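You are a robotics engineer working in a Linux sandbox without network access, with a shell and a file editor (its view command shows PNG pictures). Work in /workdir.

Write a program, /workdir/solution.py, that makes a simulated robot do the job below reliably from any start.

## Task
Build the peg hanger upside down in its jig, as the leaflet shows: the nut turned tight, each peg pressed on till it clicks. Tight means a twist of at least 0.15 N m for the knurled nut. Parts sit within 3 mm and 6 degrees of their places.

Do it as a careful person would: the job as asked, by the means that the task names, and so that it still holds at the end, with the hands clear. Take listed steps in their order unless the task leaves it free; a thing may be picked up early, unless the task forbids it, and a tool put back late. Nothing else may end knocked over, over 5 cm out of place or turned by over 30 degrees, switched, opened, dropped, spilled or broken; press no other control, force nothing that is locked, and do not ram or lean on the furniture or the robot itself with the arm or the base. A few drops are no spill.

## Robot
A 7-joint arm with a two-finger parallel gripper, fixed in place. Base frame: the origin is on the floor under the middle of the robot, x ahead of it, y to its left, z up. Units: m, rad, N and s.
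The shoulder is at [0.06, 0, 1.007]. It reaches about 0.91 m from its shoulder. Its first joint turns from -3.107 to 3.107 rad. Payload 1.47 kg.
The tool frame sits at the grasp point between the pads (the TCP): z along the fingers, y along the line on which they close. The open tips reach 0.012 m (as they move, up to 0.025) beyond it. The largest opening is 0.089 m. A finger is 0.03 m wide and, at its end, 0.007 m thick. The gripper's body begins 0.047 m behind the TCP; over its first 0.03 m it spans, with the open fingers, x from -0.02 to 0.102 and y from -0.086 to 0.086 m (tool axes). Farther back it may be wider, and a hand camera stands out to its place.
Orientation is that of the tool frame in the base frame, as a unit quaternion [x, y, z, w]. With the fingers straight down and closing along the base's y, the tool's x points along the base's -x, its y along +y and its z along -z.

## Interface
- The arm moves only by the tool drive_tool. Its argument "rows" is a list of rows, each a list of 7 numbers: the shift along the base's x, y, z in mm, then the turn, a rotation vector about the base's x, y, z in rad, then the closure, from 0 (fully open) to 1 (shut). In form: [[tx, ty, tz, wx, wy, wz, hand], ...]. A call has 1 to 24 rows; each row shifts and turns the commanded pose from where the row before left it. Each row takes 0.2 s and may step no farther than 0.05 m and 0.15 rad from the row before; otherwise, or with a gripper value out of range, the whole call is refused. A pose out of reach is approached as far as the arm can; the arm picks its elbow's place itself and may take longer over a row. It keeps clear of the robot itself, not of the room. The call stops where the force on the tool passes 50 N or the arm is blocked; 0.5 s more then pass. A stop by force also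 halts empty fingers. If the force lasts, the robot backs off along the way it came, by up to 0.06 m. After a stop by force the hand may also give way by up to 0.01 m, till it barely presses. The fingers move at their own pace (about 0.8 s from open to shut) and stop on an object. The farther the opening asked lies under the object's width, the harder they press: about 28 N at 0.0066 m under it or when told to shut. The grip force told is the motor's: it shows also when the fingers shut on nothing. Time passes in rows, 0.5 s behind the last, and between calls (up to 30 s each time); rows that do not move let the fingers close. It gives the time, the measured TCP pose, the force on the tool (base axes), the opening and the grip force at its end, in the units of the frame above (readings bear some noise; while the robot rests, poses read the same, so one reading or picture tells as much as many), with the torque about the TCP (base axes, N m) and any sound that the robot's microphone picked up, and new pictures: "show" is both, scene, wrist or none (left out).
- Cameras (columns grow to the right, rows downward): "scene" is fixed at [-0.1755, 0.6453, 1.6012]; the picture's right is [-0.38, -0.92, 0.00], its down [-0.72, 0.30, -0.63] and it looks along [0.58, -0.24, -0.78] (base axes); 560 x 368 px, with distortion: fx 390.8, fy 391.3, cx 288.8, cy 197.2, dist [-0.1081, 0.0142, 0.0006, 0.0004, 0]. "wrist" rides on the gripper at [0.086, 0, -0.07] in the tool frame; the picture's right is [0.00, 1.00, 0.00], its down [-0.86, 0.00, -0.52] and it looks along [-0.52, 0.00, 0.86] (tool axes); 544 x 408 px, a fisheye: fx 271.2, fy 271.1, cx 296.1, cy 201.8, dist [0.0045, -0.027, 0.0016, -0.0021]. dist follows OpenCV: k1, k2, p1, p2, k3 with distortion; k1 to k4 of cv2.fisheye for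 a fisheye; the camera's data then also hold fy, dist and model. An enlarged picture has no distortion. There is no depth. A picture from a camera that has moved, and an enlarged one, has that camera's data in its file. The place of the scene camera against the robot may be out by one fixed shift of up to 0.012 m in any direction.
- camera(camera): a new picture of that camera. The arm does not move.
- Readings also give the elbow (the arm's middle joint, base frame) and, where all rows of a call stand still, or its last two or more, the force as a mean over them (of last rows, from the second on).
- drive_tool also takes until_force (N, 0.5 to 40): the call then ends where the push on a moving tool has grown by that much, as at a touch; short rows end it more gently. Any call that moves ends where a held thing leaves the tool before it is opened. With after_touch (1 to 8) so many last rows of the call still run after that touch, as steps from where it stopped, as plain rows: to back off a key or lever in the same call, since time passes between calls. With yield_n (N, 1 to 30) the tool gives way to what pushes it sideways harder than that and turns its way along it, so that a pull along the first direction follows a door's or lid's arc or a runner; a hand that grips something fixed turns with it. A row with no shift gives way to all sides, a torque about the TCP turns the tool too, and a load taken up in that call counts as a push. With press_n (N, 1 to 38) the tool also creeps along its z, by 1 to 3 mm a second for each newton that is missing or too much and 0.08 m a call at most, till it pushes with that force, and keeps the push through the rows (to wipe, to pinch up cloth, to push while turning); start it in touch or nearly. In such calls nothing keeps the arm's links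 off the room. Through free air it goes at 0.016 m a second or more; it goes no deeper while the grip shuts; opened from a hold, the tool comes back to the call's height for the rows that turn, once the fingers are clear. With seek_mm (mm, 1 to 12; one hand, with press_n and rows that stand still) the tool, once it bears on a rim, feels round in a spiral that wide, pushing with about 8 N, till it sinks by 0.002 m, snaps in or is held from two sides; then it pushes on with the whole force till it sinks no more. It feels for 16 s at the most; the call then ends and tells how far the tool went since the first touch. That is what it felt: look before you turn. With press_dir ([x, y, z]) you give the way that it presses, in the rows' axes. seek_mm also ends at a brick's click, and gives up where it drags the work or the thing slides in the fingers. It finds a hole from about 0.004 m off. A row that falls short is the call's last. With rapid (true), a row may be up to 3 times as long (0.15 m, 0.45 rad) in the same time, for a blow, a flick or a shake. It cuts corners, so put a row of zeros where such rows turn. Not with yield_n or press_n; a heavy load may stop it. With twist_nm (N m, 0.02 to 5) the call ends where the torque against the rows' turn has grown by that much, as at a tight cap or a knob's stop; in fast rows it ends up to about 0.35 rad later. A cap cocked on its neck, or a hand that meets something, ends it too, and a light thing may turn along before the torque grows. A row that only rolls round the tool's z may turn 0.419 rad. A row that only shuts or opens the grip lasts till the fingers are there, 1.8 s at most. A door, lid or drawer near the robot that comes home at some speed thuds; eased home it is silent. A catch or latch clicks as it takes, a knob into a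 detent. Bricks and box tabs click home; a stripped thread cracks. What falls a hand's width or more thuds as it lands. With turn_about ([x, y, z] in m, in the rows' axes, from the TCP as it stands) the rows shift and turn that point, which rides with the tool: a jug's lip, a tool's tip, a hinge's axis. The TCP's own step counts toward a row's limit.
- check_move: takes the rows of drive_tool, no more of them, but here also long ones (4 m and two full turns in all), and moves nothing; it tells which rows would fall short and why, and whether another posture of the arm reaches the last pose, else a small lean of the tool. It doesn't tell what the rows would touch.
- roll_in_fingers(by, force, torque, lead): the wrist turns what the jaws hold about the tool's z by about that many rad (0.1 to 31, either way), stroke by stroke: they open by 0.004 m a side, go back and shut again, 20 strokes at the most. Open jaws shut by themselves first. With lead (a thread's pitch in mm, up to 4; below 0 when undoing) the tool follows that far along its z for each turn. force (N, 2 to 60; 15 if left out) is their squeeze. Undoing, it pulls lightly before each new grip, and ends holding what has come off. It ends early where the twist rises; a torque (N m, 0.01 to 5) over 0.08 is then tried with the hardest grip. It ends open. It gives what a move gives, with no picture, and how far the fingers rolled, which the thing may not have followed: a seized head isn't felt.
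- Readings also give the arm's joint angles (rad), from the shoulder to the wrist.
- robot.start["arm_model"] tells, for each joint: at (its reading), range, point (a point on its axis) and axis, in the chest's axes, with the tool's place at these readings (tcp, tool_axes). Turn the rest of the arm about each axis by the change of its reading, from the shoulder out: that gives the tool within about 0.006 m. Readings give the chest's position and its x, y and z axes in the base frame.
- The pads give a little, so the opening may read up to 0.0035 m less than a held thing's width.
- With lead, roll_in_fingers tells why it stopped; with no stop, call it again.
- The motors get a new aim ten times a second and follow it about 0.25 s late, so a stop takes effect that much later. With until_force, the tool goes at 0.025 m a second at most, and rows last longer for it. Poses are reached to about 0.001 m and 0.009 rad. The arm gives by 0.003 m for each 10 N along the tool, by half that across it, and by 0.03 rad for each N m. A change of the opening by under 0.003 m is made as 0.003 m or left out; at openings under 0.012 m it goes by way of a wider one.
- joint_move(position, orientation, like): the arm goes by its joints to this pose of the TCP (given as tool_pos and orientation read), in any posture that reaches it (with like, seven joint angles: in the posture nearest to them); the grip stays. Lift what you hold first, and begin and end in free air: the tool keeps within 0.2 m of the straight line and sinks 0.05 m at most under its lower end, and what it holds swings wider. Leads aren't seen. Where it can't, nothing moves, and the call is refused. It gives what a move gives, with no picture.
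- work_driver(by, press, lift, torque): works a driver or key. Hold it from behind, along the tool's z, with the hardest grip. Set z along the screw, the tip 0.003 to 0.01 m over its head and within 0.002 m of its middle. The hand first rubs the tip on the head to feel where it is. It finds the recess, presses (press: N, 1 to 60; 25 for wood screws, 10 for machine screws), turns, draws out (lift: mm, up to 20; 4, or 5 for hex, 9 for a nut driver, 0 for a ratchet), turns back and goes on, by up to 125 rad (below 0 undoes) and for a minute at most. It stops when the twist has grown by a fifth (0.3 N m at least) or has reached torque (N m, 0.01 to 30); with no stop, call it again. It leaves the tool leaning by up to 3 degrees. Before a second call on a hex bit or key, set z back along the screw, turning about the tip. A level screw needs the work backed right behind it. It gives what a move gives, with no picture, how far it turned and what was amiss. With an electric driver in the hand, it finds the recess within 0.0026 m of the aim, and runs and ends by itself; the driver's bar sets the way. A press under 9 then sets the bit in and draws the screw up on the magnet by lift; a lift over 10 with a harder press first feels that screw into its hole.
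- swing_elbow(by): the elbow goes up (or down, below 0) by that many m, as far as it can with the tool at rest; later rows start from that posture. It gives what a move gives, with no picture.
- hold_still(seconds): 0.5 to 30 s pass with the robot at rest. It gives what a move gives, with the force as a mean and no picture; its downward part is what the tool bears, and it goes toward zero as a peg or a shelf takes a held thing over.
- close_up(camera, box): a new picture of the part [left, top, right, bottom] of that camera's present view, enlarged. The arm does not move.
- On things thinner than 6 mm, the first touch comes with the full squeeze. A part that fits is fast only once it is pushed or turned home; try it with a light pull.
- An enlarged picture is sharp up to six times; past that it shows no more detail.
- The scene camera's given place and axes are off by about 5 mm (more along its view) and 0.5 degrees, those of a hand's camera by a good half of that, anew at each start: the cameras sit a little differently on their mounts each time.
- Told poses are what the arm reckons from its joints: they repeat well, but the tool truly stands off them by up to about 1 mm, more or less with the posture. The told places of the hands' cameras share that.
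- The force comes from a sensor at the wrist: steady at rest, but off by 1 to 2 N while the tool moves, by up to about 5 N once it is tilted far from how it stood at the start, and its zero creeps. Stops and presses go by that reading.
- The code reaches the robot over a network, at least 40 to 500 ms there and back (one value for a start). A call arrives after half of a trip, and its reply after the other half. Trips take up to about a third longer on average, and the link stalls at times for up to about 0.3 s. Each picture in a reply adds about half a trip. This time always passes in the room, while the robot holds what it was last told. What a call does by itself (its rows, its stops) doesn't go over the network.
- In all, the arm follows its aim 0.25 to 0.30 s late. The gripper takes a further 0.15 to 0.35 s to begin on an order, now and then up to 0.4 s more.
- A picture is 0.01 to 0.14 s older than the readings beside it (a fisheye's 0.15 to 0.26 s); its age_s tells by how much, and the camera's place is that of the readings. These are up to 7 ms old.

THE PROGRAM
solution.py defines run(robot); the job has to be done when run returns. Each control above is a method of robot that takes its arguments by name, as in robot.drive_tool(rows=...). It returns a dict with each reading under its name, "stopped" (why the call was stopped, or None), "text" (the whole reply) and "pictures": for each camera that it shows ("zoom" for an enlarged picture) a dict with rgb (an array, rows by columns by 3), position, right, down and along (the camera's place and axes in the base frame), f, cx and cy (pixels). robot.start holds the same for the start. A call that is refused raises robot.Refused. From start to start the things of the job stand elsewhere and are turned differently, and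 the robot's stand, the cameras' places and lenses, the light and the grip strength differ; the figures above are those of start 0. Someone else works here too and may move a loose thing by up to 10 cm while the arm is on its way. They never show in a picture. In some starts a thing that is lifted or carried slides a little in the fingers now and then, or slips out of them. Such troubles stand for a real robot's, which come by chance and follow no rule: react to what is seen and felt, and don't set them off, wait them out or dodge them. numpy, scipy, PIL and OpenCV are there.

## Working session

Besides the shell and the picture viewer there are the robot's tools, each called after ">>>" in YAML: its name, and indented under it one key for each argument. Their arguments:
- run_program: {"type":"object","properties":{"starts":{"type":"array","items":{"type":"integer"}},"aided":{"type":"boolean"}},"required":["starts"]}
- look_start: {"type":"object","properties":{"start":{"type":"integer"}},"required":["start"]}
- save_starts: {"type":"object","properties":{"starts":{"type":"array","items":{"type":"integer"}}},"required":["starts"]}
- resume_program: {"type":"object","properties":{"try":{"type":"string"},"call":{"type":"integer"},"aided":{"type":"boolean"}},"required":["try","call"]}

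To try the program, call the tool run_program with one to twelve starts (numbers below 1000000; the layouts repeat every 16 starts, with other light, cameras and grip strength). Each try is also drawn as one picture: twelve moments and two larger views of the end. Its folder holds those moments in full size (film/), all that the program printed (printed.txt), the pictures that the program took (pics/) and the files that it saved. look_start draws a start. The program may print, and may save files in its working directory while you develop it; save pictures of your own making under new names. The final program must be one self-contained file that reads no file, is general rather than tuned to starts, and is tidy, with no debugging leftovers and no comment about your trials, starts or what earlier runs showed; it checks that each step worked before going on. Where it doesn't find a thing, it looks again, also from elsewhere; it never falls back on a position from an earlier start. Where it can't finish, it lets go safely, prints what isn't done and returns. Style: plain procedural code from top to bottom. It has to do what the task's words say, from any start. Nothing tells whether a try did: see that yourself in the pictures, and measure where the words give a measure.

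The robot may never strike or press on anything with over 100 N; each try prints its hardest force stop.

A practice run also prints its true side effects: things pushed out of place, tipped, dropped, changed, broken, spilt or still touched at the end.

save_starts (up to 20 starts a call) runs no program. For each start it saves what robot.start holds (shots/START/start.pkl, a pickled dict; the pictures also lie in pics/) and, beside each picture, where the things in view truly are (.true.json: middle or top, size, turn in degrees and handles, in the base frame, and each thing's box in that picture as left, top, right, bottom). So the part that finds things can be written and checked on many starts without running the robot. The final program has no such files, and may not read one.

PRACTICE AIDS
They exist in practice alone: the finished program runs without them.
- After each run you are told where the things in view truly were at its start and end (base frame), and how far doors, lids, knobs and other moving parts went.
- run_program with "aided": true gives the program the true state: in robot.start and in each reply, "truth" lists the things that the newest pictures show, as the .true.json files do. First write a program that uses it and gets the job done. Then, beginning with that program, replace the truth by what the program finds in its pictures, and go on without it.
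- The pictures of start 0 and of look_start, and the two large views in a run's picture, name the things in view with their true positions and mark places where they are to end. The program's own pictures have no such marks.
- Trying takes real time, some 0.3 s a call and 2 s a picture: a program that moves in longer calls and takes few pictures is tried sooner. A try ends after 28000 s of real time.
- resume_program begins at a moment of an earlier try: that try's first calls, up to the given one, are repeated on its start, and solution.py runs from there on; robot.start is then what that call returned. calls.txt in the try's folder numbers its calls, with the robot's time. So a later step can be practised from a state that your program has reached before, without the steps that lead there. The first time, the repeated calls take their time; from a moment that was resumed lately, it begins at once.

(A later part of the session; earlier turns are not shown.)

View /workdir/pics/a.png

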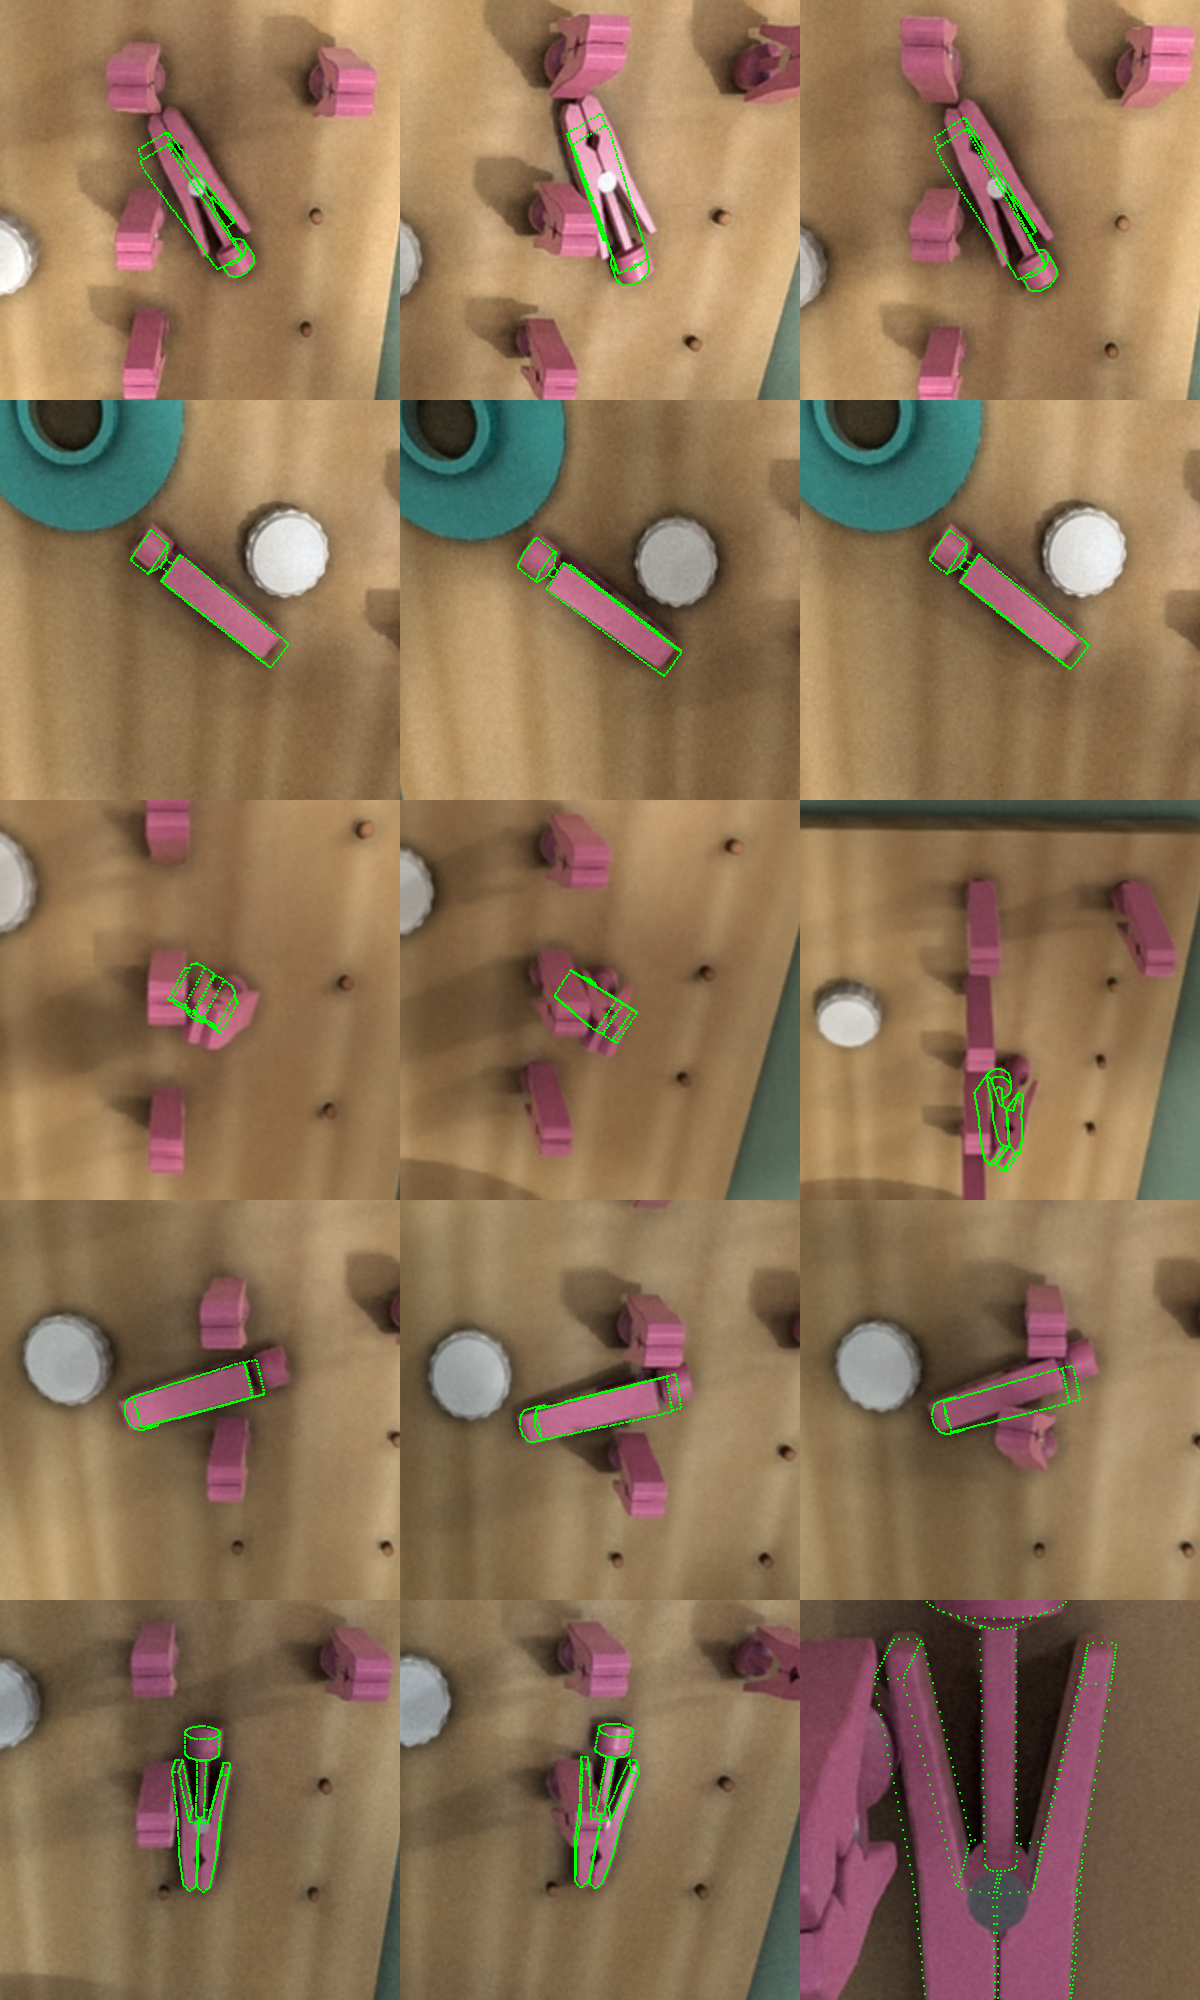

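```bash
cd /workdir && ls && ls dev dev_012 && wc -l dev/p*.py && cat dev/p1_geom.py
```

```text
__pycache__
dev
dev_009
dev_010
dev_011
dev_012
pics
runs
shots
solution.py
start0
dev:
build.sh
col.py
dims.py
fw.py
lg.sh
lib0.py
measure.py
mont.py
ortho.py
p0_dbg.py
p1_geom.py
p2_see.py
p3_move.py
p4_job.py
press.py
rv.py
state.json
sub.py
t_board.py
t_det.py
t_det2.py
t_fp.py
t_look.py
t_s.py
t_stray.py

dev_012:
build.sh
col.py
dims.py
fw.py
lg.sh
lib0.py
measure.py
mont.py
ortho.py
p0_dbg.py
p1_geom.py
p2_see.py
p3_move.py
p4_job.py
press.py
rv.py
state.json
sub.py
t_board.py
t_det.py
t_det2.py
t_fp.py
t_s.py
   53 dev/p0_dbg.py
  270 dev/p1_geom.py
  401 dev/p2_see.py
  132 dev/p3_move.py
  562 dev/p4_job.py
   21 dev/press.py
 1439 total
"""Build the peg hanger upside down in its jig: hub, eight arms, clamp disc, nut, eight pegs.

Parts are found by colour and then measured by fitting their edges to enlarged wrist pictures.
Lengths are in mm, angles in rad, and a pose is a 4 x 4 matrix.
"""
import re
from itertools import product
from types import SimpleNamespace

import cv2
import numpy as np
from numpy.linalg import inv, norm
from scipy.optimize import least_squares
from scipy.spatial.transform import Rotation

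# The robot.
SHOULDER = np.array([60.0, 0.0, 1007.0])
FULL_OPENING = 89.0
TIP = 25.0                      # nearly shut fingers end this far beyond the TCP
LENS = np.array([86.0, 0.0, -70.0])
BEND = 0.28                     # how far the arm bends outward for each mm that it gives under a press
REST = (0, 0, 0, 0, 0, 0)       # a row that stands still
OPPONENTS = np.float32([[1 / 3, 1, 1], [1 / 3, 0, -2], [1 / 3, -1, 1]])     # from red, green and blue

# The kit. A part's origin lies under it; the hook's is on its flange and an arm's under its eye.
PARTS = ('hub', 'arm', 'disc', 'nut', 'peg')
BOARD_SIZE = (730.0, 300.0, 18.0)
LEAFLET_FOOT = 180.0            # beyond the board's middle
LEAFLET_WIDTH = 460.0
FLANGE_HEIGHT = 58.0            # over the board
STEM_TOP = 45.0                 # over the flange
RING_RADII = (109.0, 138.0)
PIN_RADIUS = 26.0
HUB_FLOOR = 4.1
ARM_LENGTH = 99.1
ARM_HEIGHT = 13.5
ARM_SWEEP = np.radians(15.0)    # from a slot's direction to the line from eye to stud
THREAD_PITCH = 1.25
NUT_SEAT = 35.0                 # over the flange
NUT_TORQUE = 0.25               # N m

S = SimpleNamespace()           # what is known of the robot and the work


class Setback(Exception):
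    """A step went wrong and may be tried again."""


class GiveUp(Exception):
    """The job cannot be finished."""


# ---------------------------------------------------------------- poses

def pose(place=(0, 0, 0), turn=(0, 0, 0)):
    T = np.eye(4)
    T[:3, :3] = Rotation.from_rotvec(turn).as_matrix()
    T[:3, 3] = place
    return T


def level(place, yaw=0.0):
    return pose(place, (0, 0, yaw))


def apply(T, points):
    return np.asarray(points, float) @ T[:3, :3].T + T[:3, 3]


def offset(T):
    return np.r_[T[:3, 3], Rotation.from_matrix(T[:3, :3]).as_rotvec()]


def raised(T, by):
    return pose((0, 0, by)) @ T


def wrap(angle, period=2 * np.pi):
    return (angle + period / 2) % period - period / 2


def yaw_of(T):
    return np.arctan2(T[1, 0], T[0, 0])


def tilt_of(T):
    return np.arccos(np.clip(T[2, 2], -1, 1))


def along(angle):
    return np.array([np.cos(angle), np.sin(angle), 0.0])


def hand_pose(place, heading, lean=(0, 0, 0)):
    """The fingers point down and the camera's side faces `heading`; then the hand leans."""
    return pose(place, lean) @ level((0, 0, 0), heading) @ np.diag([1.0, -1, -1, 1])


def hand_angles(T):
    """The heading and the lean of a hand pose."""
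    axis = np.cross((0, 0, -1), T[:3, 2])
    lean = axis / (norm(axis) + 1e-12) * np.arccos(np.clip(-T[2, 2], -1, 1))
    return yaw_of(pose(turn=-lean) @ T), lean


def bearing(place):
    return np.arctan2(place[1] - SHOULDER[1], place[0] - SHOULDER[0])


def stretch(T):
    """How far the arm has to stretch, from shoulder to wrist, for a hand at T."""
    to_wrist = apply(T, (0, 0, -247)) - SHOULDER
    axial = to_wrist @ T[:3, 2]
    return np.hypot(axial, norm(to_wrist - axial * T[:3, 2]) - 76)


def within_reach(T):
    return stretch(T) < 632


# ---------------------------------------------------------------- shapes

def lathe(profile, at=(0, 0), sides=24):
    """Rings of a turned solid from its (radius, height) profile."""
    a = np.arange(sides) * 2 * np.pi / sides
    return np.array([np.c_[at[0] + r * np.cos(a), at[1] + r * np.sin(a), np.full(sides, z)]
                     for r, z in profile])


def stack(levels):
    """Rings of a solid with rectangular sections (x from, x to, y from, y to, z), lowest first."""
    return np.array([[(x1, y0, z), (x1, y1, z), (x0, y1, z), (x0, y0, z)]
                     for x0, x1, y0, y1, z in levels], float)


def inside(quads, normals, points):
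    """Which points lie within some solids, by the faces that a ray from each point crosses."""
    ray = np.array([0.137, 0.291, 0.947])
    depth = np.zeros(len(points))
    for quad, normal in zip(quads, normals):
        way = np.sign(round(normal @ ray, 6))
        sides = way * np.cross(np.roll(quad, -1, 0) - quad, ray)
        within = (points @ sides.T - (sides * quad).sum(1) <= 1e-9).all(1)
        depth += way * (within & (way * (quad[0] - points) @ normal > 0))
    return depth > 0.5


def shape(solids, spacing=1.0):
    """The faces of some solids, and points along the edges that lie on their outside."""
    faces, edges = [], []
    for V in solids:
        hollow = np.allclose(V[0], V[-1])
        if hollow:
            V = np.concatenate([V, V[1:2]])
        else:
            V = np.concatenate([[V[0] * 0 + V[0].mean(0)], V, [V[-1] * 0 + V[-1].mean(0)]])
        W = np.roll(V, -1, 1)
        q = np.stack([V[:-1], W[:-1], W[1:], V[1:]], 2)
        n = np.cross(q[:, :, 2] - q[:, :, 0], q[:, :, 3] - q[:, :, 1])
        n /= norm(n, axis=2, keepdims=True) + 1e-12
        faces.append((q[int(hollow):].reshape(-1, 4, 3), n[int(hollow):].reshape(-1, 3)))
        for edge in ((V[1:-1], W[1:-1], n[:-1], n[1:]), (V[:-1], V[1:], np.roll(n, 1, 1), n)):
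            edges.append([x.reshape(-1, 3) for x in edge])
    quads, normals = map(np.concatenate, zip(*faces))
    a, b, n1, n2 = map(np.concatenate, zip(*edges))
    length = norm(b - a, axis=1)
    count = np.maximum(1, np.round(length / spacing)).astype(int)
    count *= (length > 0.2) & ((n1 * n2).sum(1) < 0.9999)
    e = np.repeat(np.arange(len(a)), count)
    share = np.concatenate([(np.arange(c) + 0.5) / c for c in count if c])
    points = a[e] + share[:, None] * (b - a)[e]
    probes = np.vstack([points + 0.3 * n1[e] - 0.05 * n2[e], points + 0.3 * n2[e] - 0.05 * n1[e]])
    outer = ~inside(quads, normals, probes).reshape(2, -1).any(0)
    e = e[outer]
    return SimpleNamespace(quads=quads, normals=normals, points=points[outer], n1=n1[e], n2=n2[e],
                           tangents=(b - a)[e] / length[e, None])


def arm_line(x):
    """The middle of an arm's top at these distances along the line from eye to stud."""
    s = np.asarray(x, float) / ARM_LENGTH
    bow = s * (1 - s) * np.polyval([5.5, -4.4, 3.9, 38.7], 2 * s - 1)
    return np.stack([s * ARM_LENGTH, -bow, 0 * s + ARM_HEIGHT], -1)


def hook_solids():
    return [lathe([(20.1, -0.5), (20.1, 0)], sides=48),
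            stack([(-5, 5, -5, 5, -0.2), (-5, 5, -5, 5, 20.1), (-3.5, 3.5, -3.5, 3.5, 21.6)]),
            lathe([(4, 20), (4, 42.4), (3, 44.8)])]


def hub_solids():
    boss = lathe([(1, 0.1), (13.05, 0.1), (13.05, 32.5), (1, 32.5), (1, 0.1)], sides=32)
    bore = boss[[0, 3, 4], :, :2]
    boss[[0, 3, 4], :, :2] = bore * 5.3 / np.abs(bore).max(2, keepdims=True)
    wall = []
    for z, gap, inner in ((1, 4.25, 34.4), (11.3, 4.25, 34.4), (13, 5.55, 34.9)):
        end = np.pi / 8 - np.arcsin(gap / 42.0)
        y = (inner * np.sin(np.pi / 8) - gap) / np.cos(np.pi / 8)
        wall.append([42.0 * along(a) + (0, 0, z) for a in np.linspace(-end, end, 7)]
                    + [(inner, y, z), (inner, -y, z)])
    solids = [lathe([(12, 0), (42.0, 0), (42.0, 3.45), (12, 3.45), (12, 0)], sides=64), boss]
    for a in np.arange(8) * np.pi / 4:
        solids.append(lathe([(2.75, 1), (2.75, 14), (1.9, 15.2)], PIN_RADIUS * along(a), 16))
        solids.append(apply(level((0, 0, 0), a + np.pi / 8), wall))
    return solids


def arm_solids():
    x = np.linspace(4, ARM_LENGTH - 4, 24)
    side = np.cross((0, 0, 1), arm_line(x + 0.1) - arm_line(x - 0.1))
    side *= 4.0 / norm(side, axis=1, keepdims=True)
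    top, drop = arm_line(x), (0, 0, ARM_HEIGHT)
    return [np.stack([top - side - drop, top + side - drop, top + side, top - side], 1),
            lathe([(2.9, 0), (7.5, 0), (7.5, 13.5), (2.9, 13.5), (2.9, 0)]),
            lathe([(7, 0), (7, 13.5), (2.8, 13.5), (2.8, 20.9), (1.95, 22)], (ARM_LENGTH, 0))]


def disc_solids():
    return [lathe([(13.25, 1.7), (42, 1.7), (42, 2.4), (17.5, 2.4), (17.5, 16.9), (13.25, 16.9),
                   (13.25, 1.7)], sides=48)]


def nut_solids():
    knurl = lathe([(16.5, 0), (16.5, 12.6)], sides=32)
    knurl[:, 1::2, :2] *= 0.955
    return [knurl, lathe([(15.7, 1), (15.7, 13.2), (14.1, 15.6)], sides=32)]


def peg_solids():
    jaw = stack([(x0, x1, -5.97, 5.97, z) for x0, x1, z in (
        (8.55, 11.4, 14.2), (4.05, 8.7, 35.7), (0.2, 8.7, 36.2), (0.2, 8.1, 52.5), (0.2, 6.0, 67.3),
        (3.25, 3.35, 70.15))])
    return [jaw, jaw * (-1, -1, 1), lathe([(6.85, 0), (6.85, 8.3), (1.75, 10.7), (1.75, 35.7)])]


def finger_solids(opening):
    """A hull round the fingers and their links, in the tool's frame."""
    y = opening / 2
    tip = TIP + 1 - 13 * (opening / FULL_OPENING) ** 3
    solids = [stack([(-x, x, y - 0.8, y + out, -70), (-x, x, y - 0.8, y + out, tip - back)])
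              for x, out, back in ((16.5, 8.5, 0), (16.5, 15, 11), (21, 30, 34))]
    return solids + [s * (-1, -1, 1) for s in solids] + [stack([(-20, 45, -70, 70, -90), (-20, 45, -70, 70, -45)])]


def circle(radius, z, count=12):
    return lathe([(radius, z)], sides=count)[0]


def make_kit():
    """Each part's shape, its colour, and points that show that colour (on) or do not (off)."""
    x = np.linspace(0, ARM_LENGTH, 12)
    beside = [arm_line(x) + (0, y, -5) for y in (-13, 13)]
    ends = [(-16, 0, 8), (ARM_LENGTH + 16, 0, 8)] * 2
    table = {
        'hook': (hook_solids(), 'grey', circle(14, 0), circle(27, 0), np.pi / 2),
        'hub': (hub_solids(), 'grey', np.vstack([circle(36, 8), circle(20, 8)]), circle(49, 6), np.pi / 2),
        'arm': (arm_solids(), 'grey', arm_line(x), np.vstack(beside + [ends]), 2 * np.pi),
        'disc': (disc_solids(), 'teal', circle(37, 2), circle(47, 2), np.pi / 8),
        'nut': (nut_solids(), 'grey', circle(11, 12), circle(23, 8), np.pi / 8),
        'peg': (peg_solids(), 'pink', np.vstack([circle(4, z, 4) for z in (4, 45, 56, 66)]),
                np.array([(0, 0, -14), (0, 0, 88)], float), np.pi)}
    kit = {}
    for kind, (solids, colour, on, off, period) in table.items():
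        kit[kind] = shape(solids)
        vars(kit[kind]).update(colour=colour, on=on, off=off, period=period,
                               middle=(on.min(0) + on.max(0)) / 2)
    return kit
```

```bash
cd /workdir && cat dev/p2_see.py
```

```text
# ---------------------------------------------------------------- pictures

def camera_pose(picture):
    T = np.eye(4)
    T[:3] = np.c_[picture['right'], picture['down'], picture['along'], 1000 * picture['position']]
    return T


def view_of(picture):
    """A picture with its camera. `image` holds brightness, redness and pinkness, all logarithmic."""
    rgb = cv2.GaussianBlur(picture['rgb'].astype(np.float32), (0, 0), 0.9) + 12
    return SimpleNamespace(rgb=rgb, image=np.log(rgb) @ OPPONENTS, f=picture['f'], camera=camera_pose(picture),
                           centre=np.array([picture['cx'], picture['cy']]), dist=picture.get('dist', (0, 0)),
                           slopes=None)


def photograph(place, radius):
    """An enlarged wrist picture of all within `radius` of a place."""
    lens = S.robot.start['pictures']['wrist']
    x, y, z = apply(inv(S.tool @ S.mount @ S.lens), place)
    off = np.hypot(x, y) + 1e-9
    middle = np.array([x, y]) / off * np.arctan2(off, z) * lens['f'] + (lens['cx'], lens['cy'])
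    half = max(lens['f'] * np.arctan(radius / np.hypot(off, z)), 40)
    size = np.array(lens['rgb'].shape[1::-1])
    middle = np.clip(middle, 20, size - 20)
    box = np.r_[np.maximum(middle - half, 0), np.minimum(middle + half, size)]
    view = view_of(S.robot.close_up(camera='wrist', box=[int(v) for v in box])['pictures']['zoom'])
    view.tool, view.told = S.tool, inv(S.tool) @ view.camera
    view.camera = view.tool @ S.mount @ view.told
    view.fingers = (shape(finger_solids(S.opening), 50), view.tool)
    dbg_view(view)  #DBG
    return view


def pixels(view, points):
    C = apply(inv(view.camera), points)
    xy = C[..., :2] / np.maximum(C[..., 2:], 1)
    r2 = np.minimum((xy ** 2).sum(-1, keepdims=True), 4)
    return view.centre + view.f * xy * (1 + view.dist[0] * r2 + view.dist[1] * r2 ** 2)


def sample(image, uv, outside=0.0):
    flat = uv.reshape(-1, 2).astype(np.float32)
    rows = np.resize(flat, (len(flat) // 1000 + 1, 1000, 2))
    values = cv2.remap(image, rows, None, cv2.INTER_LINEAR, borderValue=outside)
    return values.reshape(-1, *image.shape[2:])[:len(flat)].reshape(uv.shape[:-1] + image.shape[2:])


def colour_mask(view, colour):
    """How much each pixel shows a colour, judged against the wood in the same picture."""
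    bright, red, pink = cv2.GaussianBlur(view.image, (0, 0), 1).transpose(2, 0, 1)
    wooden = (red > 0.22) & (red < 1.0) & (np.abs(pink + 0.15) < 0.2)
    wood = np.median(red[wooden]) if wooden.mean() > 0.03 else 0.55
    margin = {'wood': np.minimum(0.25 - np.abs(red - wood), 0.2 - np.abs(pink + 0.15)),
              'grey': np.minimum(np.minimum(wood - 0.3 - red, red + 0.6), 2 * (0.2 - np.abs(pink))),
              'teal': wood - 1.05 - red,
              'pink': pink - 0.3}[colour]
    return np.clip(0.5 + margin / 0.15, 0, 1).astype(np.float32)


# ---------------------------------------------------------------- fitting shapes to pictures

def hidden(model, T, eye, points):
    """Which points the model at T hides from the eye."""
    eye, points = apply(inv(T), eye), apply(inv(T), points)
    quads, rays = model.quads - eye, points - eye
    height = (model.normals * quads[:, 0]).sum(1)
    quads, normals, height = quads[height < 0], model.normals[height < 0], height[height < 0]
    hit = rays @ normals.T * (1 - 0.8 / norm(rays, axis=1))[:, None] < height
    for k in range(4):
        hit &= rays @ np.cross(quads[:, k], quads[:, (k + 1) % 4]).T <= 1e-9
    return hit.any(1)


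def outline(view, model, T, others):
    """The model's edge points that the camera should see, and their directions in the picture."""
    eye = view.camera[:3, 3]
    rays = model.points - apply(inv(T), eye)
    front1, front2 = (rays * model.n1).sum(1) < 0, (rays * model.n2).sum(1) < 0
    crease = (model.n1 * model.n2).sum(1) < 0.82
    uv = pixels(view, apply(T, model.points))
    framed = (uv > 4).all(1) & (uv < np.array(view.image.shape[1::-1]) - 5).all(1)
    k = np.flatnonzero(framed & ((front1 != front2) | (crease & front1)))
    for other, at in [view.fingers, (model, T), *others]:
        k = k[~hidden(other, at, eye, apply(T, model.points[k]))]
    way = pixels(view, apply(T, model.points[k] + 0.1 * model.tangents[k])) - uv[k]
    return model.points[k], way / (norm(way, axis=1, keepdims=True) + 1e-9)


def match_edges(view, T, points, way, reach):
    """Search `reach` mm across each edge. Gives the planes of sight through what was found
    (normals in the camera's frame), how far off that lay, and how clear it was."""
    world = apply(T, points)
    uv, across = pixels(view, world), way[:, ::-1] * (1, -1)
    scale = apply(inv(view.camera), world)[:, 2] / view.f
    span = max(3, round(reach / np.median(scale)))
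    steps = np.arange(-span - 2, span + 2.1, 0.5)
    line = uv[:, None] + steps[:, None] * across[:, None]
    line = np.clip(line, 2, np.array(view.image.shape[1::-1]) - 3)
    profile = sum(sample(view.rgb, line + t * way[:, None]) for t in (-2, 0, 2))
    profile = profile / profile.mean(1, keepdims=True) @ (OPPONENTS * (1, 1.5, 0.9))
    rise = norm(profile[:, 4:] - profile[:, :-4], axis=2)
    steps, mid = steps[3:-3], rise[:, 1:-1]
    merit = ((mid >= rise[:, :-2]) & (mid > rise[:, 2:])) * np.minimum(mid, 0.15) ** 0.7 \
        * (1 + 0.3 * np.minimum(mid, 1)) * np.exp(-0.5 * (steps / (0.6 * span)) ** 2)
    i, j = np.arange(len(uv)), merit.argmax(1)
    a, b, c = rise[i, j], rise[i, j + 1], rise[i, j + 2]
    shift = steps[j] + np.clip(0.25 * (a - c) / np.minimum(a - 2 * b + c, -1e-6), -0.5, 0.5)
    clear = np.clip((b - 0.02) / 0.08, 0, 1) * (merit.max(1) > 0)
    found = (uv + shift[:, None] * across - view.centre) / view.f
    return np.c_[across, -(across * found).sum(1)], shift * scale, clear


def snap(view, model, T, others, ranges, frame):
    """The pose that lies best on the picture's edges, on a grid of shifts and turns in a frame's axes."""
    if view.slopes is None:
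        gx, gy = (cv2.Sobel(view.image, cv2.CV_32F, *d, scale=1 / 8) * np.float32((1, 1.5, 0.9))
                  for d in ((1, 0), (0, 1)))
        view.slopes = [np.minimum(norm(gy * np.float32(np.cos(a)) - gx * np.float32(np.sin(a)), axis=2), 0.05)
                       for a in np.arange(8) * np.pi / 8]
    points, way = outline(view, model, T, others)
    if len(points) < 20:
        return T, -1.0
    thin = len(points) // 200 + 1
    points, way = apply(inv(frame) @ T, points[::thin]), way[::thin]
    lever = np.percentile(norm(points, axis=1), 80)
    spans = np.multiply(ranges, (1, 1, 1, lever, lever, lever))
    pitch = 0.7
    while np.prod(2 * np.ceil(spans / pitch) + 1) > 5000:
        pitch *= 1.1
    axes = [np.linspace(-r, r, 2 * int(n) + 1) for r, n in zip(ranges, np.ceil(spans / pitch))]
    grid = np.stack(np.meshgrid(*axes), -1).reshape(-1, 6)
    turns = Rotation.from_rotvec(grid[:, 3:]).as_matrix().transpose(0, 2, 1)
    blur = max(0.5, 0.5 * pitch * view.f / norm(apply(frame, points.mean(0)) - view.camera[:3, 3]))
    bins = np.round(np.arctan2(way[:, 1], way[:, 0]) / (np.pi / 8)).astype(int) % 8
    score = 0
    for b in set(bins):
        contrast = cv2.GaussianBlur(view.slopes[b] - 0.7 * view.slopes[(b + 4) % 8], (0, 0), blur)
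        score += sample(contrast, pixels(view, apply(frame, points[bins == b] @ turns + grid[:, None, :3]))).sum(1)
    best = grid[score.argmax()]
    return frame @ pose(best[:3], best[3:]) @ inv(frame) @ T, score.max() / len(points)


def refine(views, kind, T, guess, give, others, frame, reach):
    """Move a pose onto the edges that lie within `reach` mm of it in some pictures."""
    stiffness = np.diag(1 / np.square(give))
    for step, reach in enumerate(np.maximum(reach * np.array([1, 0.75, 0.62, 0.5, 0.35, 0.25, 0.2]), 0.6)):
        if step in (0, 3):
            outlines = [outline(view, S.kit[kind], T, others) for view in views]
        hold, pull = stiffness, -stiffness @ offset(inv(frame) @ T @ inv(guess) @ frame)
        shares = []
        for view, (points, way) in zip(views, outlines):
            if len(points) < 20:
                return T, 0.0
            planes, gaps, clear = match_edges(view, T, points, way, reach)
            grain = max(0.25, norm(middle_of(kind, T) - view.camera[:3, 3]) / view.f)
            weights = clear / (1 + (gaps / max(0.35 * reach, grain)) ** 2) * 40 / len(points) / grain ** 2
            normals = planes @ (inv(view.camera) @ frame)[:3, :3]
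            J = np.c_[normals, np.cross(apply(inv(frame) @ T, points), normals)]
            hold, pull = hold + J.T * weights @ J, pull + J.T @ (weights * gaps)
            shares.append(np.mean(np.minimum(2 * clear, 1) * (np.abs(gaps) < 1.2 * grain)))
        d = np.linalg.solve(hold, pull)
        T = frame @ pose(d[:3], d[3:]) @ inv(frame) @ T
    if len(views) == 1: dbg_fit(view, kind, guess, T, shares[0], points, clear, gaps, others)  #DBG
    return T, np.mean(shares)


def fit(view, kind, guess, give, others=(), search=None, frame=None):
    """Fit a part to a picture. `give` says how far it may lie off the guess along and about the axes of
    `frame`, or its own. Gives the pose and the share of its visible edges that the picture bears out."""
    frame = guess @ pose(S.kit[kind].middle) if frame is None else frame
    T = guess if search is None else snap(view, S.kit[kind], guess, others, search, frame)[0]
    return refine([view], kind, T, guess, give, others, frame, 1.6)


def colour_score(view, mask, model, poses):
    """How well a colour mask agrees with a part at each of these poses, from -1 to 1."""
    on, off = (sample(mask, pixels(view, p @ poses[:, :3, :3].transpose(0, 2, 1) + poses[:, None, :3, 3]),
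                      outside).mean(1) for p, outside in ((model.on, 0.0), (model.off, 0.5)))
    return on - (0.25 if model.colour == 'pink' else 1) * off


def patch(centre, radius):
    """A level grid of places round a centre."""
    axis = np.arange(-radius, radius + 1, 2.0)
    return np.stack(np.meshgrid(axis, axis, [0]), -1).reshape(-1, 3) + centre


def candidates(view, kind, places):
    """Poses at which the colours suggest a part that stands over one of the places."""
    model = S.kit[kind]
    mask = colour_mask(view, model.colour)
    poses = []
    for yaw in np.arange(0, 2 * np.pi, 0.07) if kind == 'arm' else [0.0]:
        T = level((0, 0, 0), yaw) @ pose(-model.middle * (1, 1, 0))
        keep = places
        for point in model.on[[0, -1, len(model.on) // 2]]:
            keep = keep[sample(mask, pixels(view, keep + apply(T, point))) > 0.3]
        poses.append(np.tile(T, (len(keep), 1, 1)))
        poses[-1][:, :3, 3] += keep
    poses = np.concatenate(poses)
    batches = np.array_split(poses, len(poses) // 20000 + 1)
    scores = np.concatenate([colour_score(view, mask, model, batch) for batch in batches])
    middles = poses[:, :3, :3] @ model.middle + poses[:, :3, 3]
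    found = []
    while scores.max(initial=0) > 0.55 and len(found) < 16:
        near = norm(middles - middles[scores.argmax()], axis=1) < 16
        ties = np.flatnonzero(near & (scores > scores.max() - 0.02))
        found.append(poses[ties[norm(middles[ties] - middles[ties].mean(0), axis=1).argmin()]])
        scores[near] = 0
    return found


def standing_fit(view, kind, guess, others=()):
    """Fit a part that stands upright within 6 mm of the guess, from several starting poses."""
    model = S.kit[kind]
    if kind == 'arm':
        ranges, nudges = (2, 6, 0, 0, 0, 0.13), [pose((x, 0, 0)) for x in (-4, 0, 4)]
    elif kind == 'disc':
        ranges, nudges = (6, 6, 0, 0, 0, 0), [pose()]
    else:
        ranges, nudges = (6, 6, 0, 0, 0, 0.16), [level((0, 0, 0), a) for a in np.arange(0, model.period, 0.32)]
    starts = [snap(view, model, guess @ nudge, others, ranges, guess @ pose(model.middle)) for nudge in nudges]
    T, share = surest(fit(view, kind, start, (3, 3, 0.3, 0.002, 0.002, ranges[5] + 1e-3), others)
                      for start, _ in sorted(starts, key=lambda result: -result[1])[:3])
    return squared_up(view, kind, T), share


def surest(results):
    return max(results, key=lambda result: result[1])


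def squared_up(view, kind, T):
    """A hub looks alike every eighth of a turn but for its bore: take the turn that suits the bore."""
    if kind != 'hub':
        return T
    return max((T, T @ level((0, 0, 0), np.pi / 4)), key=lambda U: bore_match(view, U))


def bore_match(view, T):
    """How well the rim of a hub's square bore shows in a picture."""
    points, way = outline(view, S.kit['hub'], T, ())
    rim = (np.abs(points[:, :2]).max(1) < 6) & (points[:, 2] > 32)
    if not rim.any():
        return 0.0
    _, gaps, clear = match_edges(view, T, points[rim], way[rim], 0.6)
    return np.mean(clear * np.exp(-(gaps / 0.4) ** 2))


def shows_colour(view, kind, T):
    return colour_score(view, colour_mask(view, S.kit[kind].colour), S.kit[kind], T[None])[0]


def behind_work(view, place):
    """Whether the camera sees a place past something that is already built."""
    eye = view.camera[:3, 3]
    sight = (place - eye) / norm(place - eye)
    return any(norm(np.cross(apply(T, S.kit[kind].on) - eye, sight), axis=1).min() < 14 for kind, T in S.built)


def ground(places):
    """The height of the board, or of the table beside it, under some places."""
    on_board = (np.abs(apply(inv(S.board), places)[..., :2]) < np.array(BOARD_SIZE[:2]) / 2).all(-1)
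    return S.board[2, 3] - BOARD_SIZE[2] * ~on_board


def off_leaflet(places):
    u, v, _ = apply(inv(S.board), places).T
    return (v < LEAFLET_FOOT) | (np.abs(u) > LEAFLET_WIDTH / 2)


def detect(view, kind, centre, radius):
    """The loose parts of a kind that stand on the board or the table within `radius` of a centre."""
    places = patch(centre, radius)
    places[:, 2] = ground(places)
    guesses = candidates(view, kind, places[off_leaflet(places)])
    fits = [standing_fit(view, kind, guess) for guess in guesses if not behind_work(view, middle_of(kind, guess))]
    found, taken = [], np.full((1, 3), np.inf)
    for T, share in sorted(fits, key=lambda result: -result[1]):
        body = apply(T, S.kit[kind].on)
        apart = norm(body[:, None] - taken, axis=2).min() > 8
        dbg('      cand', kind, middle_of(kind, T), np.degrees(yaw_of(T)), share, shows_colour(view, kind, T))  #DBG
        if apart and share > 0.55 and share + shows_colour(view, kind, T) > 1.42:
            found.append(T)
            taken = np.vstack([taken, body])
    return found


def covered(view, margin):
    """The pixels within `margin` of the fingers or of a known part."""
    cover = np.zeros(view.image.shape[:2], np.uint8)
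    for model, T in [view.fingers] + [(S.kit[kind], T) for kind, T in S.built + S.loose]:
        for quad in pixels(view, apply(T, model.quads)):
            cv2.fillConvexPoly(cover, quad.round().astype(np.int32), 1)
    return cv2.distanceTransform(1 - cover, cv2.DIST_L2, 3) <= margin


def stray_spots(view, kind):
    """Places on and round the board that show a kind's colour where no known part explains it."""
    eye = view.camera[:3, 3]
    scale = (eye[2] - S.board[2, 3]) / view.f
    mask = (colour_mask(view, S.kit[kind].colour) > 0.5) & ~covered(view, 5 / scale)
    mask = cv2.morphologyEx(mask.astype(np.uint8), cv2.MORPH_OPEN, np.ones((5, 5), np.uint8))
    _, _, stats, centres = cv2.connectedComponentsWithStats(mask)
    rays = np.c_[(centres - view.centre) / view.f, np.ones(len(centres))] @ view.camera[:3, :3].T
    places = eye + rays * (S.board[2, 3] + 25 - eye[2]) / rays[:, 2:]
    area = stats[:, cv2.CC_STAT_AREA] * scale ** 2
    beside = (np.abs(apply(inv(S.board), places)[:, :2]) - np.array(BOARD_SIZE[:2]) / 2).max(1)
    likely = (area > 200) & (area < 12000) & (beside < 100) & off_leaflet(places)
    dbg('      spots', [(*apply(inv(S.board), a)[:2].round().tolist(), round(c)) for a, c in zip(places[likely], area[likely])])  #DBG
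    return sorted(places[likely], key=lambda place: norm(place - S.hook[:3, 3]))


def colour_gaps(views, colour, places):
    """How far places lie off a colour, summed over some pictures. What known parts hide is half believed."""
    gaps = np.clip(ground(places) - places[..., 2] - 1, 0, 10)
    for view in views:
        scale = norm(places.reshape(-1, 3).mean(0) - view.camera[:3, 3]) / view.f
        blank = (colour_mask(view, colour) < 0.5).astype(np.uint8)
        gap = np.minimum(scale * cv2.distanceTransform(blank, cv2.DIST_L2, 3), 6)
        gaps += sample(np.where(covered(view, 2 / scale), np.float32(1), gap), pixels(view, places), 2.0)
    return gaps


def stray_guesses(views, kind, centre):
    """Unlike poses at which a part keeps within its colour in all pictures and fills it, best first.
    They are found by letting random poses climb."""
    random, model = np.random.default_rng(0), S.kit[kind]
    corner, cell, size = np.r_[centre[:2] - 100, S.board[2, 3] - 24], 2, np.array([101, 101, 80])
    voxels = corner + cell * np.indices(size).transpose(1, 2, 3, 0)
    gaps = colour_gaps(views, model.colour, voxels)
    core = voxels[gaps == 0]
    if len(core) < 30:
        return []
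    targets = random.choice(core, 36)
    sights = targets - np.resize([view.camera[:3, 3] for view in views], targets.shape)
    across = np.linalg.svd(sights[:, None])[2][:, 1:].reshape(-1, 3)            # two normals to each line of sight
    points = model.points[::len(model.points) // 50]
    pivot = points[norm(points - points.mean(0), axis=1).argmin()]

    def misfit(poses):
        world = (points - pivot) @ Rotation.from_quat(poses[:, 3:]).as_matrix().transpose(0, 2, 1) + poses[:, None, :3]
        cells = np.clip(np.round((world - corner) / cell).astype(int), 0, size - 1)
        off = np.square(world @ across.T - (across * targets.repeat(2, 0)).sum(1))
        unfilled = np.sqrt((off[..., ::2] + off[..., 1::2]).min(1))
        return gaps[tuple(cells.T)].mean(0) + 0.5 * np.clip(unfilled - 4, 0, 15).mean(1)

    poses = np.c_[random.choice(core, 30000), Rotation.random(30000, random).as_quat()]
    poses = poses[np.concatenate([misfit(batch) for batch in np.split(poses, 60)]).argsort()[:400]]
    cost = misfit(poses)
    for spread in np.geomspace(1, 0.15, 200):
        moved = poses + spread * random.normal(0, (3, 3, 3, 0.12, 0.12, 0.12, 0.12), poses.shape)
        new_cost = misfit(moved)
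        poses, cost = np.where((new_cost < cost)[:, None], moved, poses), np.minimum(new_cost, cost)
    guesses, bodies = [], np.full((1, *points.shape), np.inf)
    for found in poses[cost.argsort()]:
        T = pose(found[:3], Rotation.from_quat(found[3:]).as_rotvec()) @ pose(-pivot)
        if norm(bodies - apply(T, points), axis=2).mean(1).min() > 3:
            guesses.append(T)
            bodies = np.vstack([bodies, [apply(T, points)]])
    DBG.last = (guesses, cost[cost.argsort()])  #DBG
    return guesses


def stray_pose(views, kind, centre):
    """The pose of a part that lies anyhow near a centre, from pictures of several sides, and its share."""
    def settle(T, reach):
        return refine(views, kind, T, T, (8, 8, 8, 0.5, 0.5, 0.5), (), T @ pose(S.kit[kind].middle), reach)

    fits = [settle(settle(T, 3)[0], 1.6) for T in stray_guesses(views, kind, centre)[:30]]
    DBG.fits = fits  #DBG
    return surest([(None, 0.0)] + fits)


def middle_of(kind, T):
    return apply(T, S.kit[kind].middle)


def board_in_scene(picture):
    """The level pose of the wooden board's middle, from the scene camera."""
    view = view_of(picture)
    wood = 2 * colour_mask(view, 'wood') - 1
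    cell = 10
    axis = np.arange(-1200, 1201, cell)
    x, y = np.meshgrid(*[np.arange(-480, 481, cell)] * 2)
    ground = np.stack(np.meshgrid(axis, axis), -1)
    near = norm(ground - SHOULDER[:2], axis=2) < 850
    best = (-np.inf, None)
    for z in SHOULDER[2] - np.arange(150, 400, 25):
        chart = sample(wood, pixels(view, np.dstack([ground, np.full(near.shape, z)])))
        for yaw in np.arange(0, np.pi, 0.05):
            out = np.maximum(np.abs(x * np.cos(yaw) + y * np.sin(yaw)) - BOARD_SIZE[0] / 2,
                             np.abs(y * np.cos(yaw) - x * np.sin(yaw)) - BOARD_SIZE[1] / 2)
            edge, beyond = (out < 0) & (out > -30), (out > 10) & (out < 50)
            kernel = edge / edge.sum() - beyond / beyond.sum()
            score = np.where(near, cv2.filter2D(chart, -1, kernel, borderType=cv2.BORDER_CONSTANT), -1)
            if score.max() > best[0]:
                best = (score.max(), level((*ground.reshape(-1, 2)[score.argmax()], z), yaw))
    return best[1]
```

```bash
cd /workdir && cat dev/p3_move.py && cat dev/p0_dbg.py && cat dev/build.sh
```

```text
# ---------------------------------------------------------------- moving

def note(reply):
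    """Take in the readings of a reply."""
    S.tool = pose(1000 * np.array(reply['tool_pos']), Rotation.from_quat(reply['orientation']).as_rotvec())
    S.opening = 1000 * reply['grip_width']
    S.swivel, S.roll = reply['joint angles'][2], -reply['joint angles'][6]
    S.clicked |= bool(re.search('heard:.*(snap|click)', reply['text']))
    S.force = np.array(reply['ft_force'])
    S.reply = reply  #DBG
    dbg_reply(reply)  #DBG
    return reply['stopped']


def rows_between(start, goal, heading, step):
    """Rows from one hand pose to another, the way round that the last joint allows."""
    lean, (new_heading, new_lean) = hand_angles(start)[1], hand_angles(goal)
    turn = wrap(new_heading - heading)
    twist = heading + turn - bearing(goal[:3, 3])
    if abs(twist) > np.pi + (0.3 if abs(turn) < 0.4 else 0):
        turn -= np.sign(twist) * 2 * np.pi
    shift = goal[:3, 3] - start[:3, 3]
    count = int(max(norm(shift) / step, (abs(turn) + norm(new_lean - lean)) / 0.14)) + 1
    path = [hand_pose((0, 0, 0), heading + s * turn, lean + s * (new_lean - lean))[:3, :3]
            for s in np.linspace(0, 1, count + 1)]
    rows = [[*shift / count, *Rotation.from_matrix(b @ a.T).as_rotvec()] for a, b in zip(path, path[1:])]
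    return rows, heading + turn


def drive(rows, **how):
    """Run rows with the present grip. Gives the reason if they were stopped."""
    for first in range(0, len(rows), 24):
        batch = [[float(v) for v in (*row, S.closure)] for row in rows[first:first + 24]]
        stopped = note(S.robot.drive_tool(rows=batch, **how))
        if S.held is not None and (S.opening < 3 or 'left the tool' in str(stopped)):
            S.aim, S.doubt, S.held = S.tool, (S.tool @ S.held)[:3, 3], None
            raise Setback(f'the {S.kind} slipped out of the fingers')
        if stopped:
            return stopped
    return None


def move(*goals, step=45.0):
    """Drive the hand through poses in free air."""
    heading = bearing(S.aim[:3, 3]) + S.roll
    heading += wrap(hand_angles(S.aim)[0] - heading)
    rows = []
    for start, goal in zip((S.aim, *goals), goals):
        more, heading = rows_between(start, goal, heading, step)
        rows += more
    if norm(rows[-1][:3]) > 4 or norm(rows[-1][3:]) > 0.02:
        rows.append(REST)
    stopped = drive(rows)
    if not stopped and norm((S.tool - goals[-1])[:3, 3]) > 2.5:
        stopped = drive([REST] * 4)
    miss = S.tool[:3, 3] - goals[-1][:3, 3]
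    S.aim = S.tool if stopped or norm(miss) > 2.5 else pose(0.25 * miss) @ goals[-1]
    if norm(miss) > 2.5: dbg('   MISS', miss, stopped)  #DBG
    if stopped or norm(miss) > 8:
        raise Setback(f'the arm did not get there ({stopped})')


def feel(shift, force, step):
    """Shift the hand until it meets a force. Gives whether it did."""
    shift = np.asarray(shift, float)
    count = min(24, int(norm(shift) / step) + 1)
    stopped = drive([[*shift / count, 0, 0, 0]] * count, until_force=force)
    if stopped:
        shift = shift * (shift @ (S.tool - S.aim)[:3, 3]) / (shift @ shift)
    S.aim = S.tool if stopped and 'measured' in stopped else pose(shift) @ S.aim
    return bool(stopped)


def nudge(shift):
    """Shift the hand's aim a little, whatever is in the way."""
    S.aim = S.tool if drive([[*shift, 0, 0, 0]]) else pose(shift) @ S.aim


def seek(force):
    """Feel round on a rim until the held part drops in."""
    drive([REST] * 3, press_n=force, seek_mm=3)
    S.aim = S.tool
    dbg('   SEEK', S.reply['text'].split('chest axes')[1][50:])  #DBG


def set_opening(opening):
    S.closure = float(np.clip(1 - opening / FULL_OPENING, 0, 1))
    drive([REST])


def overhead(hand):
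    """A hand pose, raised if need be until the hand and its load pass over everything on the board."""
    hang = TIP + 3
    if S.held is not None:
        hang = max(hang, apply(S.held, S.kit[S.kind].points)[:, 2].max())
    return pulled_in(raised(hand, max(0, S.skyline + hang + 16 - hand[2, 3])))


def travel(goal, opening=None):
    """Go up, across, and down to the goal."""
    if opening is not None:
        S.closure = 1 - opening / FULL_OPENING
    move(*[overhead(T) for T in (S.aim, goal) if overhead(T)[2, 3] > T[2, 3] + 1], goal)


def line_up(goal):
    """Go to a pose and trim it until the held part stands plumb over its place."""
    trim = np.zeros(3)
    for _ in range(3):
        move(pose(trim) @ goal)
        miss = ((goal - S.tool) @ S.held)[:3, 3] * (1, 1, 0)
        dbg('   line_up miss', miss)  #DBG
        if norm(miss) < 0.6:
            break
        trim += 0.55 * miss


def let_go(rise):
    """Open a little and draw the fingers off what they held."""
    S.held = None
    set_opening(S.opening + 14)
    move(S.aim @ pose((0, 0, -rise)), step=15)


def pulled_in(hand):
    """A hand pose, brought nearer to the robot if it is out of reach."""
    for _ in range(60):
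        if not within_reach(hand):
            hand = pose(-5 * along(bearing(hand[:3, 3]))) @ hand
    return hand


# ---- development aids
import os, time, pickle
SHORT = False
np.set_printoptions(precision=2, suppress=True, linewidth=200)
DBG = SimpleNamespace(n=0, k=0, t0=time.time(), views=[], calls=0, quiet=False)
def dbg(*a):
    if DBG.quiet:
        if DBG.quiet == 2: print(*[round(float(x), 2) if isinstance(x, (float, np.floating)) else x for x in a])
        return
    with open('log.txt', 'a') as f:
        print(f'[{S.reply["time_s"]:6.1f}|v{DBG.n}]' if hasattr(S, 'reply') else '', *[round(float(x), 2) if isinstance(x, (float, np.floating)) else x for x in a], flush=True, file=f)
def dbg_reply(r):
    extra = r['text'].split('chest axes')[1].split('\n', 1)[1:]
    extra = [l for l in ''.join(extra).split('\n') if l and 'as much as was asked' not in l and 'stops so far' not in l]
    extra += [l for l in r['text'].split('\n') if l.startswith('heard') and l not in extra]
    if extra: dbg('  REPLY', extra, r['ft_force'])
    q = r['joint angles']
    with open('joints.txt', 'a') as f: print(r['time_s'], *q, *r['tool_pos'], r['elbow'][2], file=f)
def dbg_view(view):
    DBG.n += 1; view.n = DBG.n
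    os.makedirs('dbg', exist_ok=True)
    meta = {k: getattr(view, k) for k in ('f', 'centre', 'camera', 'dist', 'tool', 'told', 'n')}
    meta.update(opening=S.opening, time=S.reply['time_s'], state={k: v for k, v in vars(S).items() if k not in ('robot', 'kit', 'reply')})
    pickle.dump(meta, open(f'dbg/v{DBG.n:03d}.pkl', 'wb'))
def dbg_fit(view, kind, guess, T, share, points, clear, gaps, others):
    if DBG.quiet or not hasattr(view, 'n'): return
    with open('dbg/fits.pkl', 'ab') as f:
        pickle.dump(dict(n=view.n, kind=kind, guess=guess, T=T, share=share, uv=pixels(view, apply(T, points)).astype(np.float32), ok=(clear > .3) & (np.abs(gaps) < .35)), f)
def dbg_trouble():
    try: S.robot.camera(camera='wrist')
    except Exception as e: print(e)
def dbg_drop(edge):
    rng = np.random.default_rng(int(S.reply['time_s'] * 1000))
    S.misses = []
    pick('peg')
    move(overhead(S.aim))
    if edge:
        place = apply(S.board, (rng.uniform(220, 280), rng.uniform(20, 60), 0)); h = bearing(place) + rng.uniform(-.7, .7)
        hand = hand_pose(place + (0, 0, 62), h, 0.6 * along(h - np.pi / 2))
        travel(hand)
    else:
        place = apply(S.board, (rng.uniform(210, 260), rng.uniform(-90, -40), 0)); h = bearing(place) + rng.uniform(-1.5, 1.5)
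        travel(hand_pose(place + (0, 0, 150), h, 0.25 * along(h + rng.uniform(0, 6.3))))
    S.held = None
    set_opening(40)
    move(S.aim @ pose((0, 0, -40)))
    S.doubt = place
    pass
def dbg_steps(steps):
    named = {s[0]: s for s in steps}
    return steps[:3] + [named[f'arm {k + 1}'] for k in (0, 2, 4, 5)] + [named['peg 5'], named['peg 1'], ('drop', dbg_drop, 0), named['peg 6'], ('drop', dbg_drop, 1), named['peg 3']]


#!/bin/bash
# build.sh [final]
cd /workdir
if [ "$1" = final ]; then cat dev/p1_geom.py dev/p2_see.py dev/p3_move.py dev/p4_job.py | grep -v '#DBG' > solution.py
else cat dev/p1_geom.py dev/p0_dbg.py dev/p2_see.py dev/p3_move.py dev/p4_job.py > solution.py; fi
python3 -m py_compile solution.py && wc -l solution.py
```

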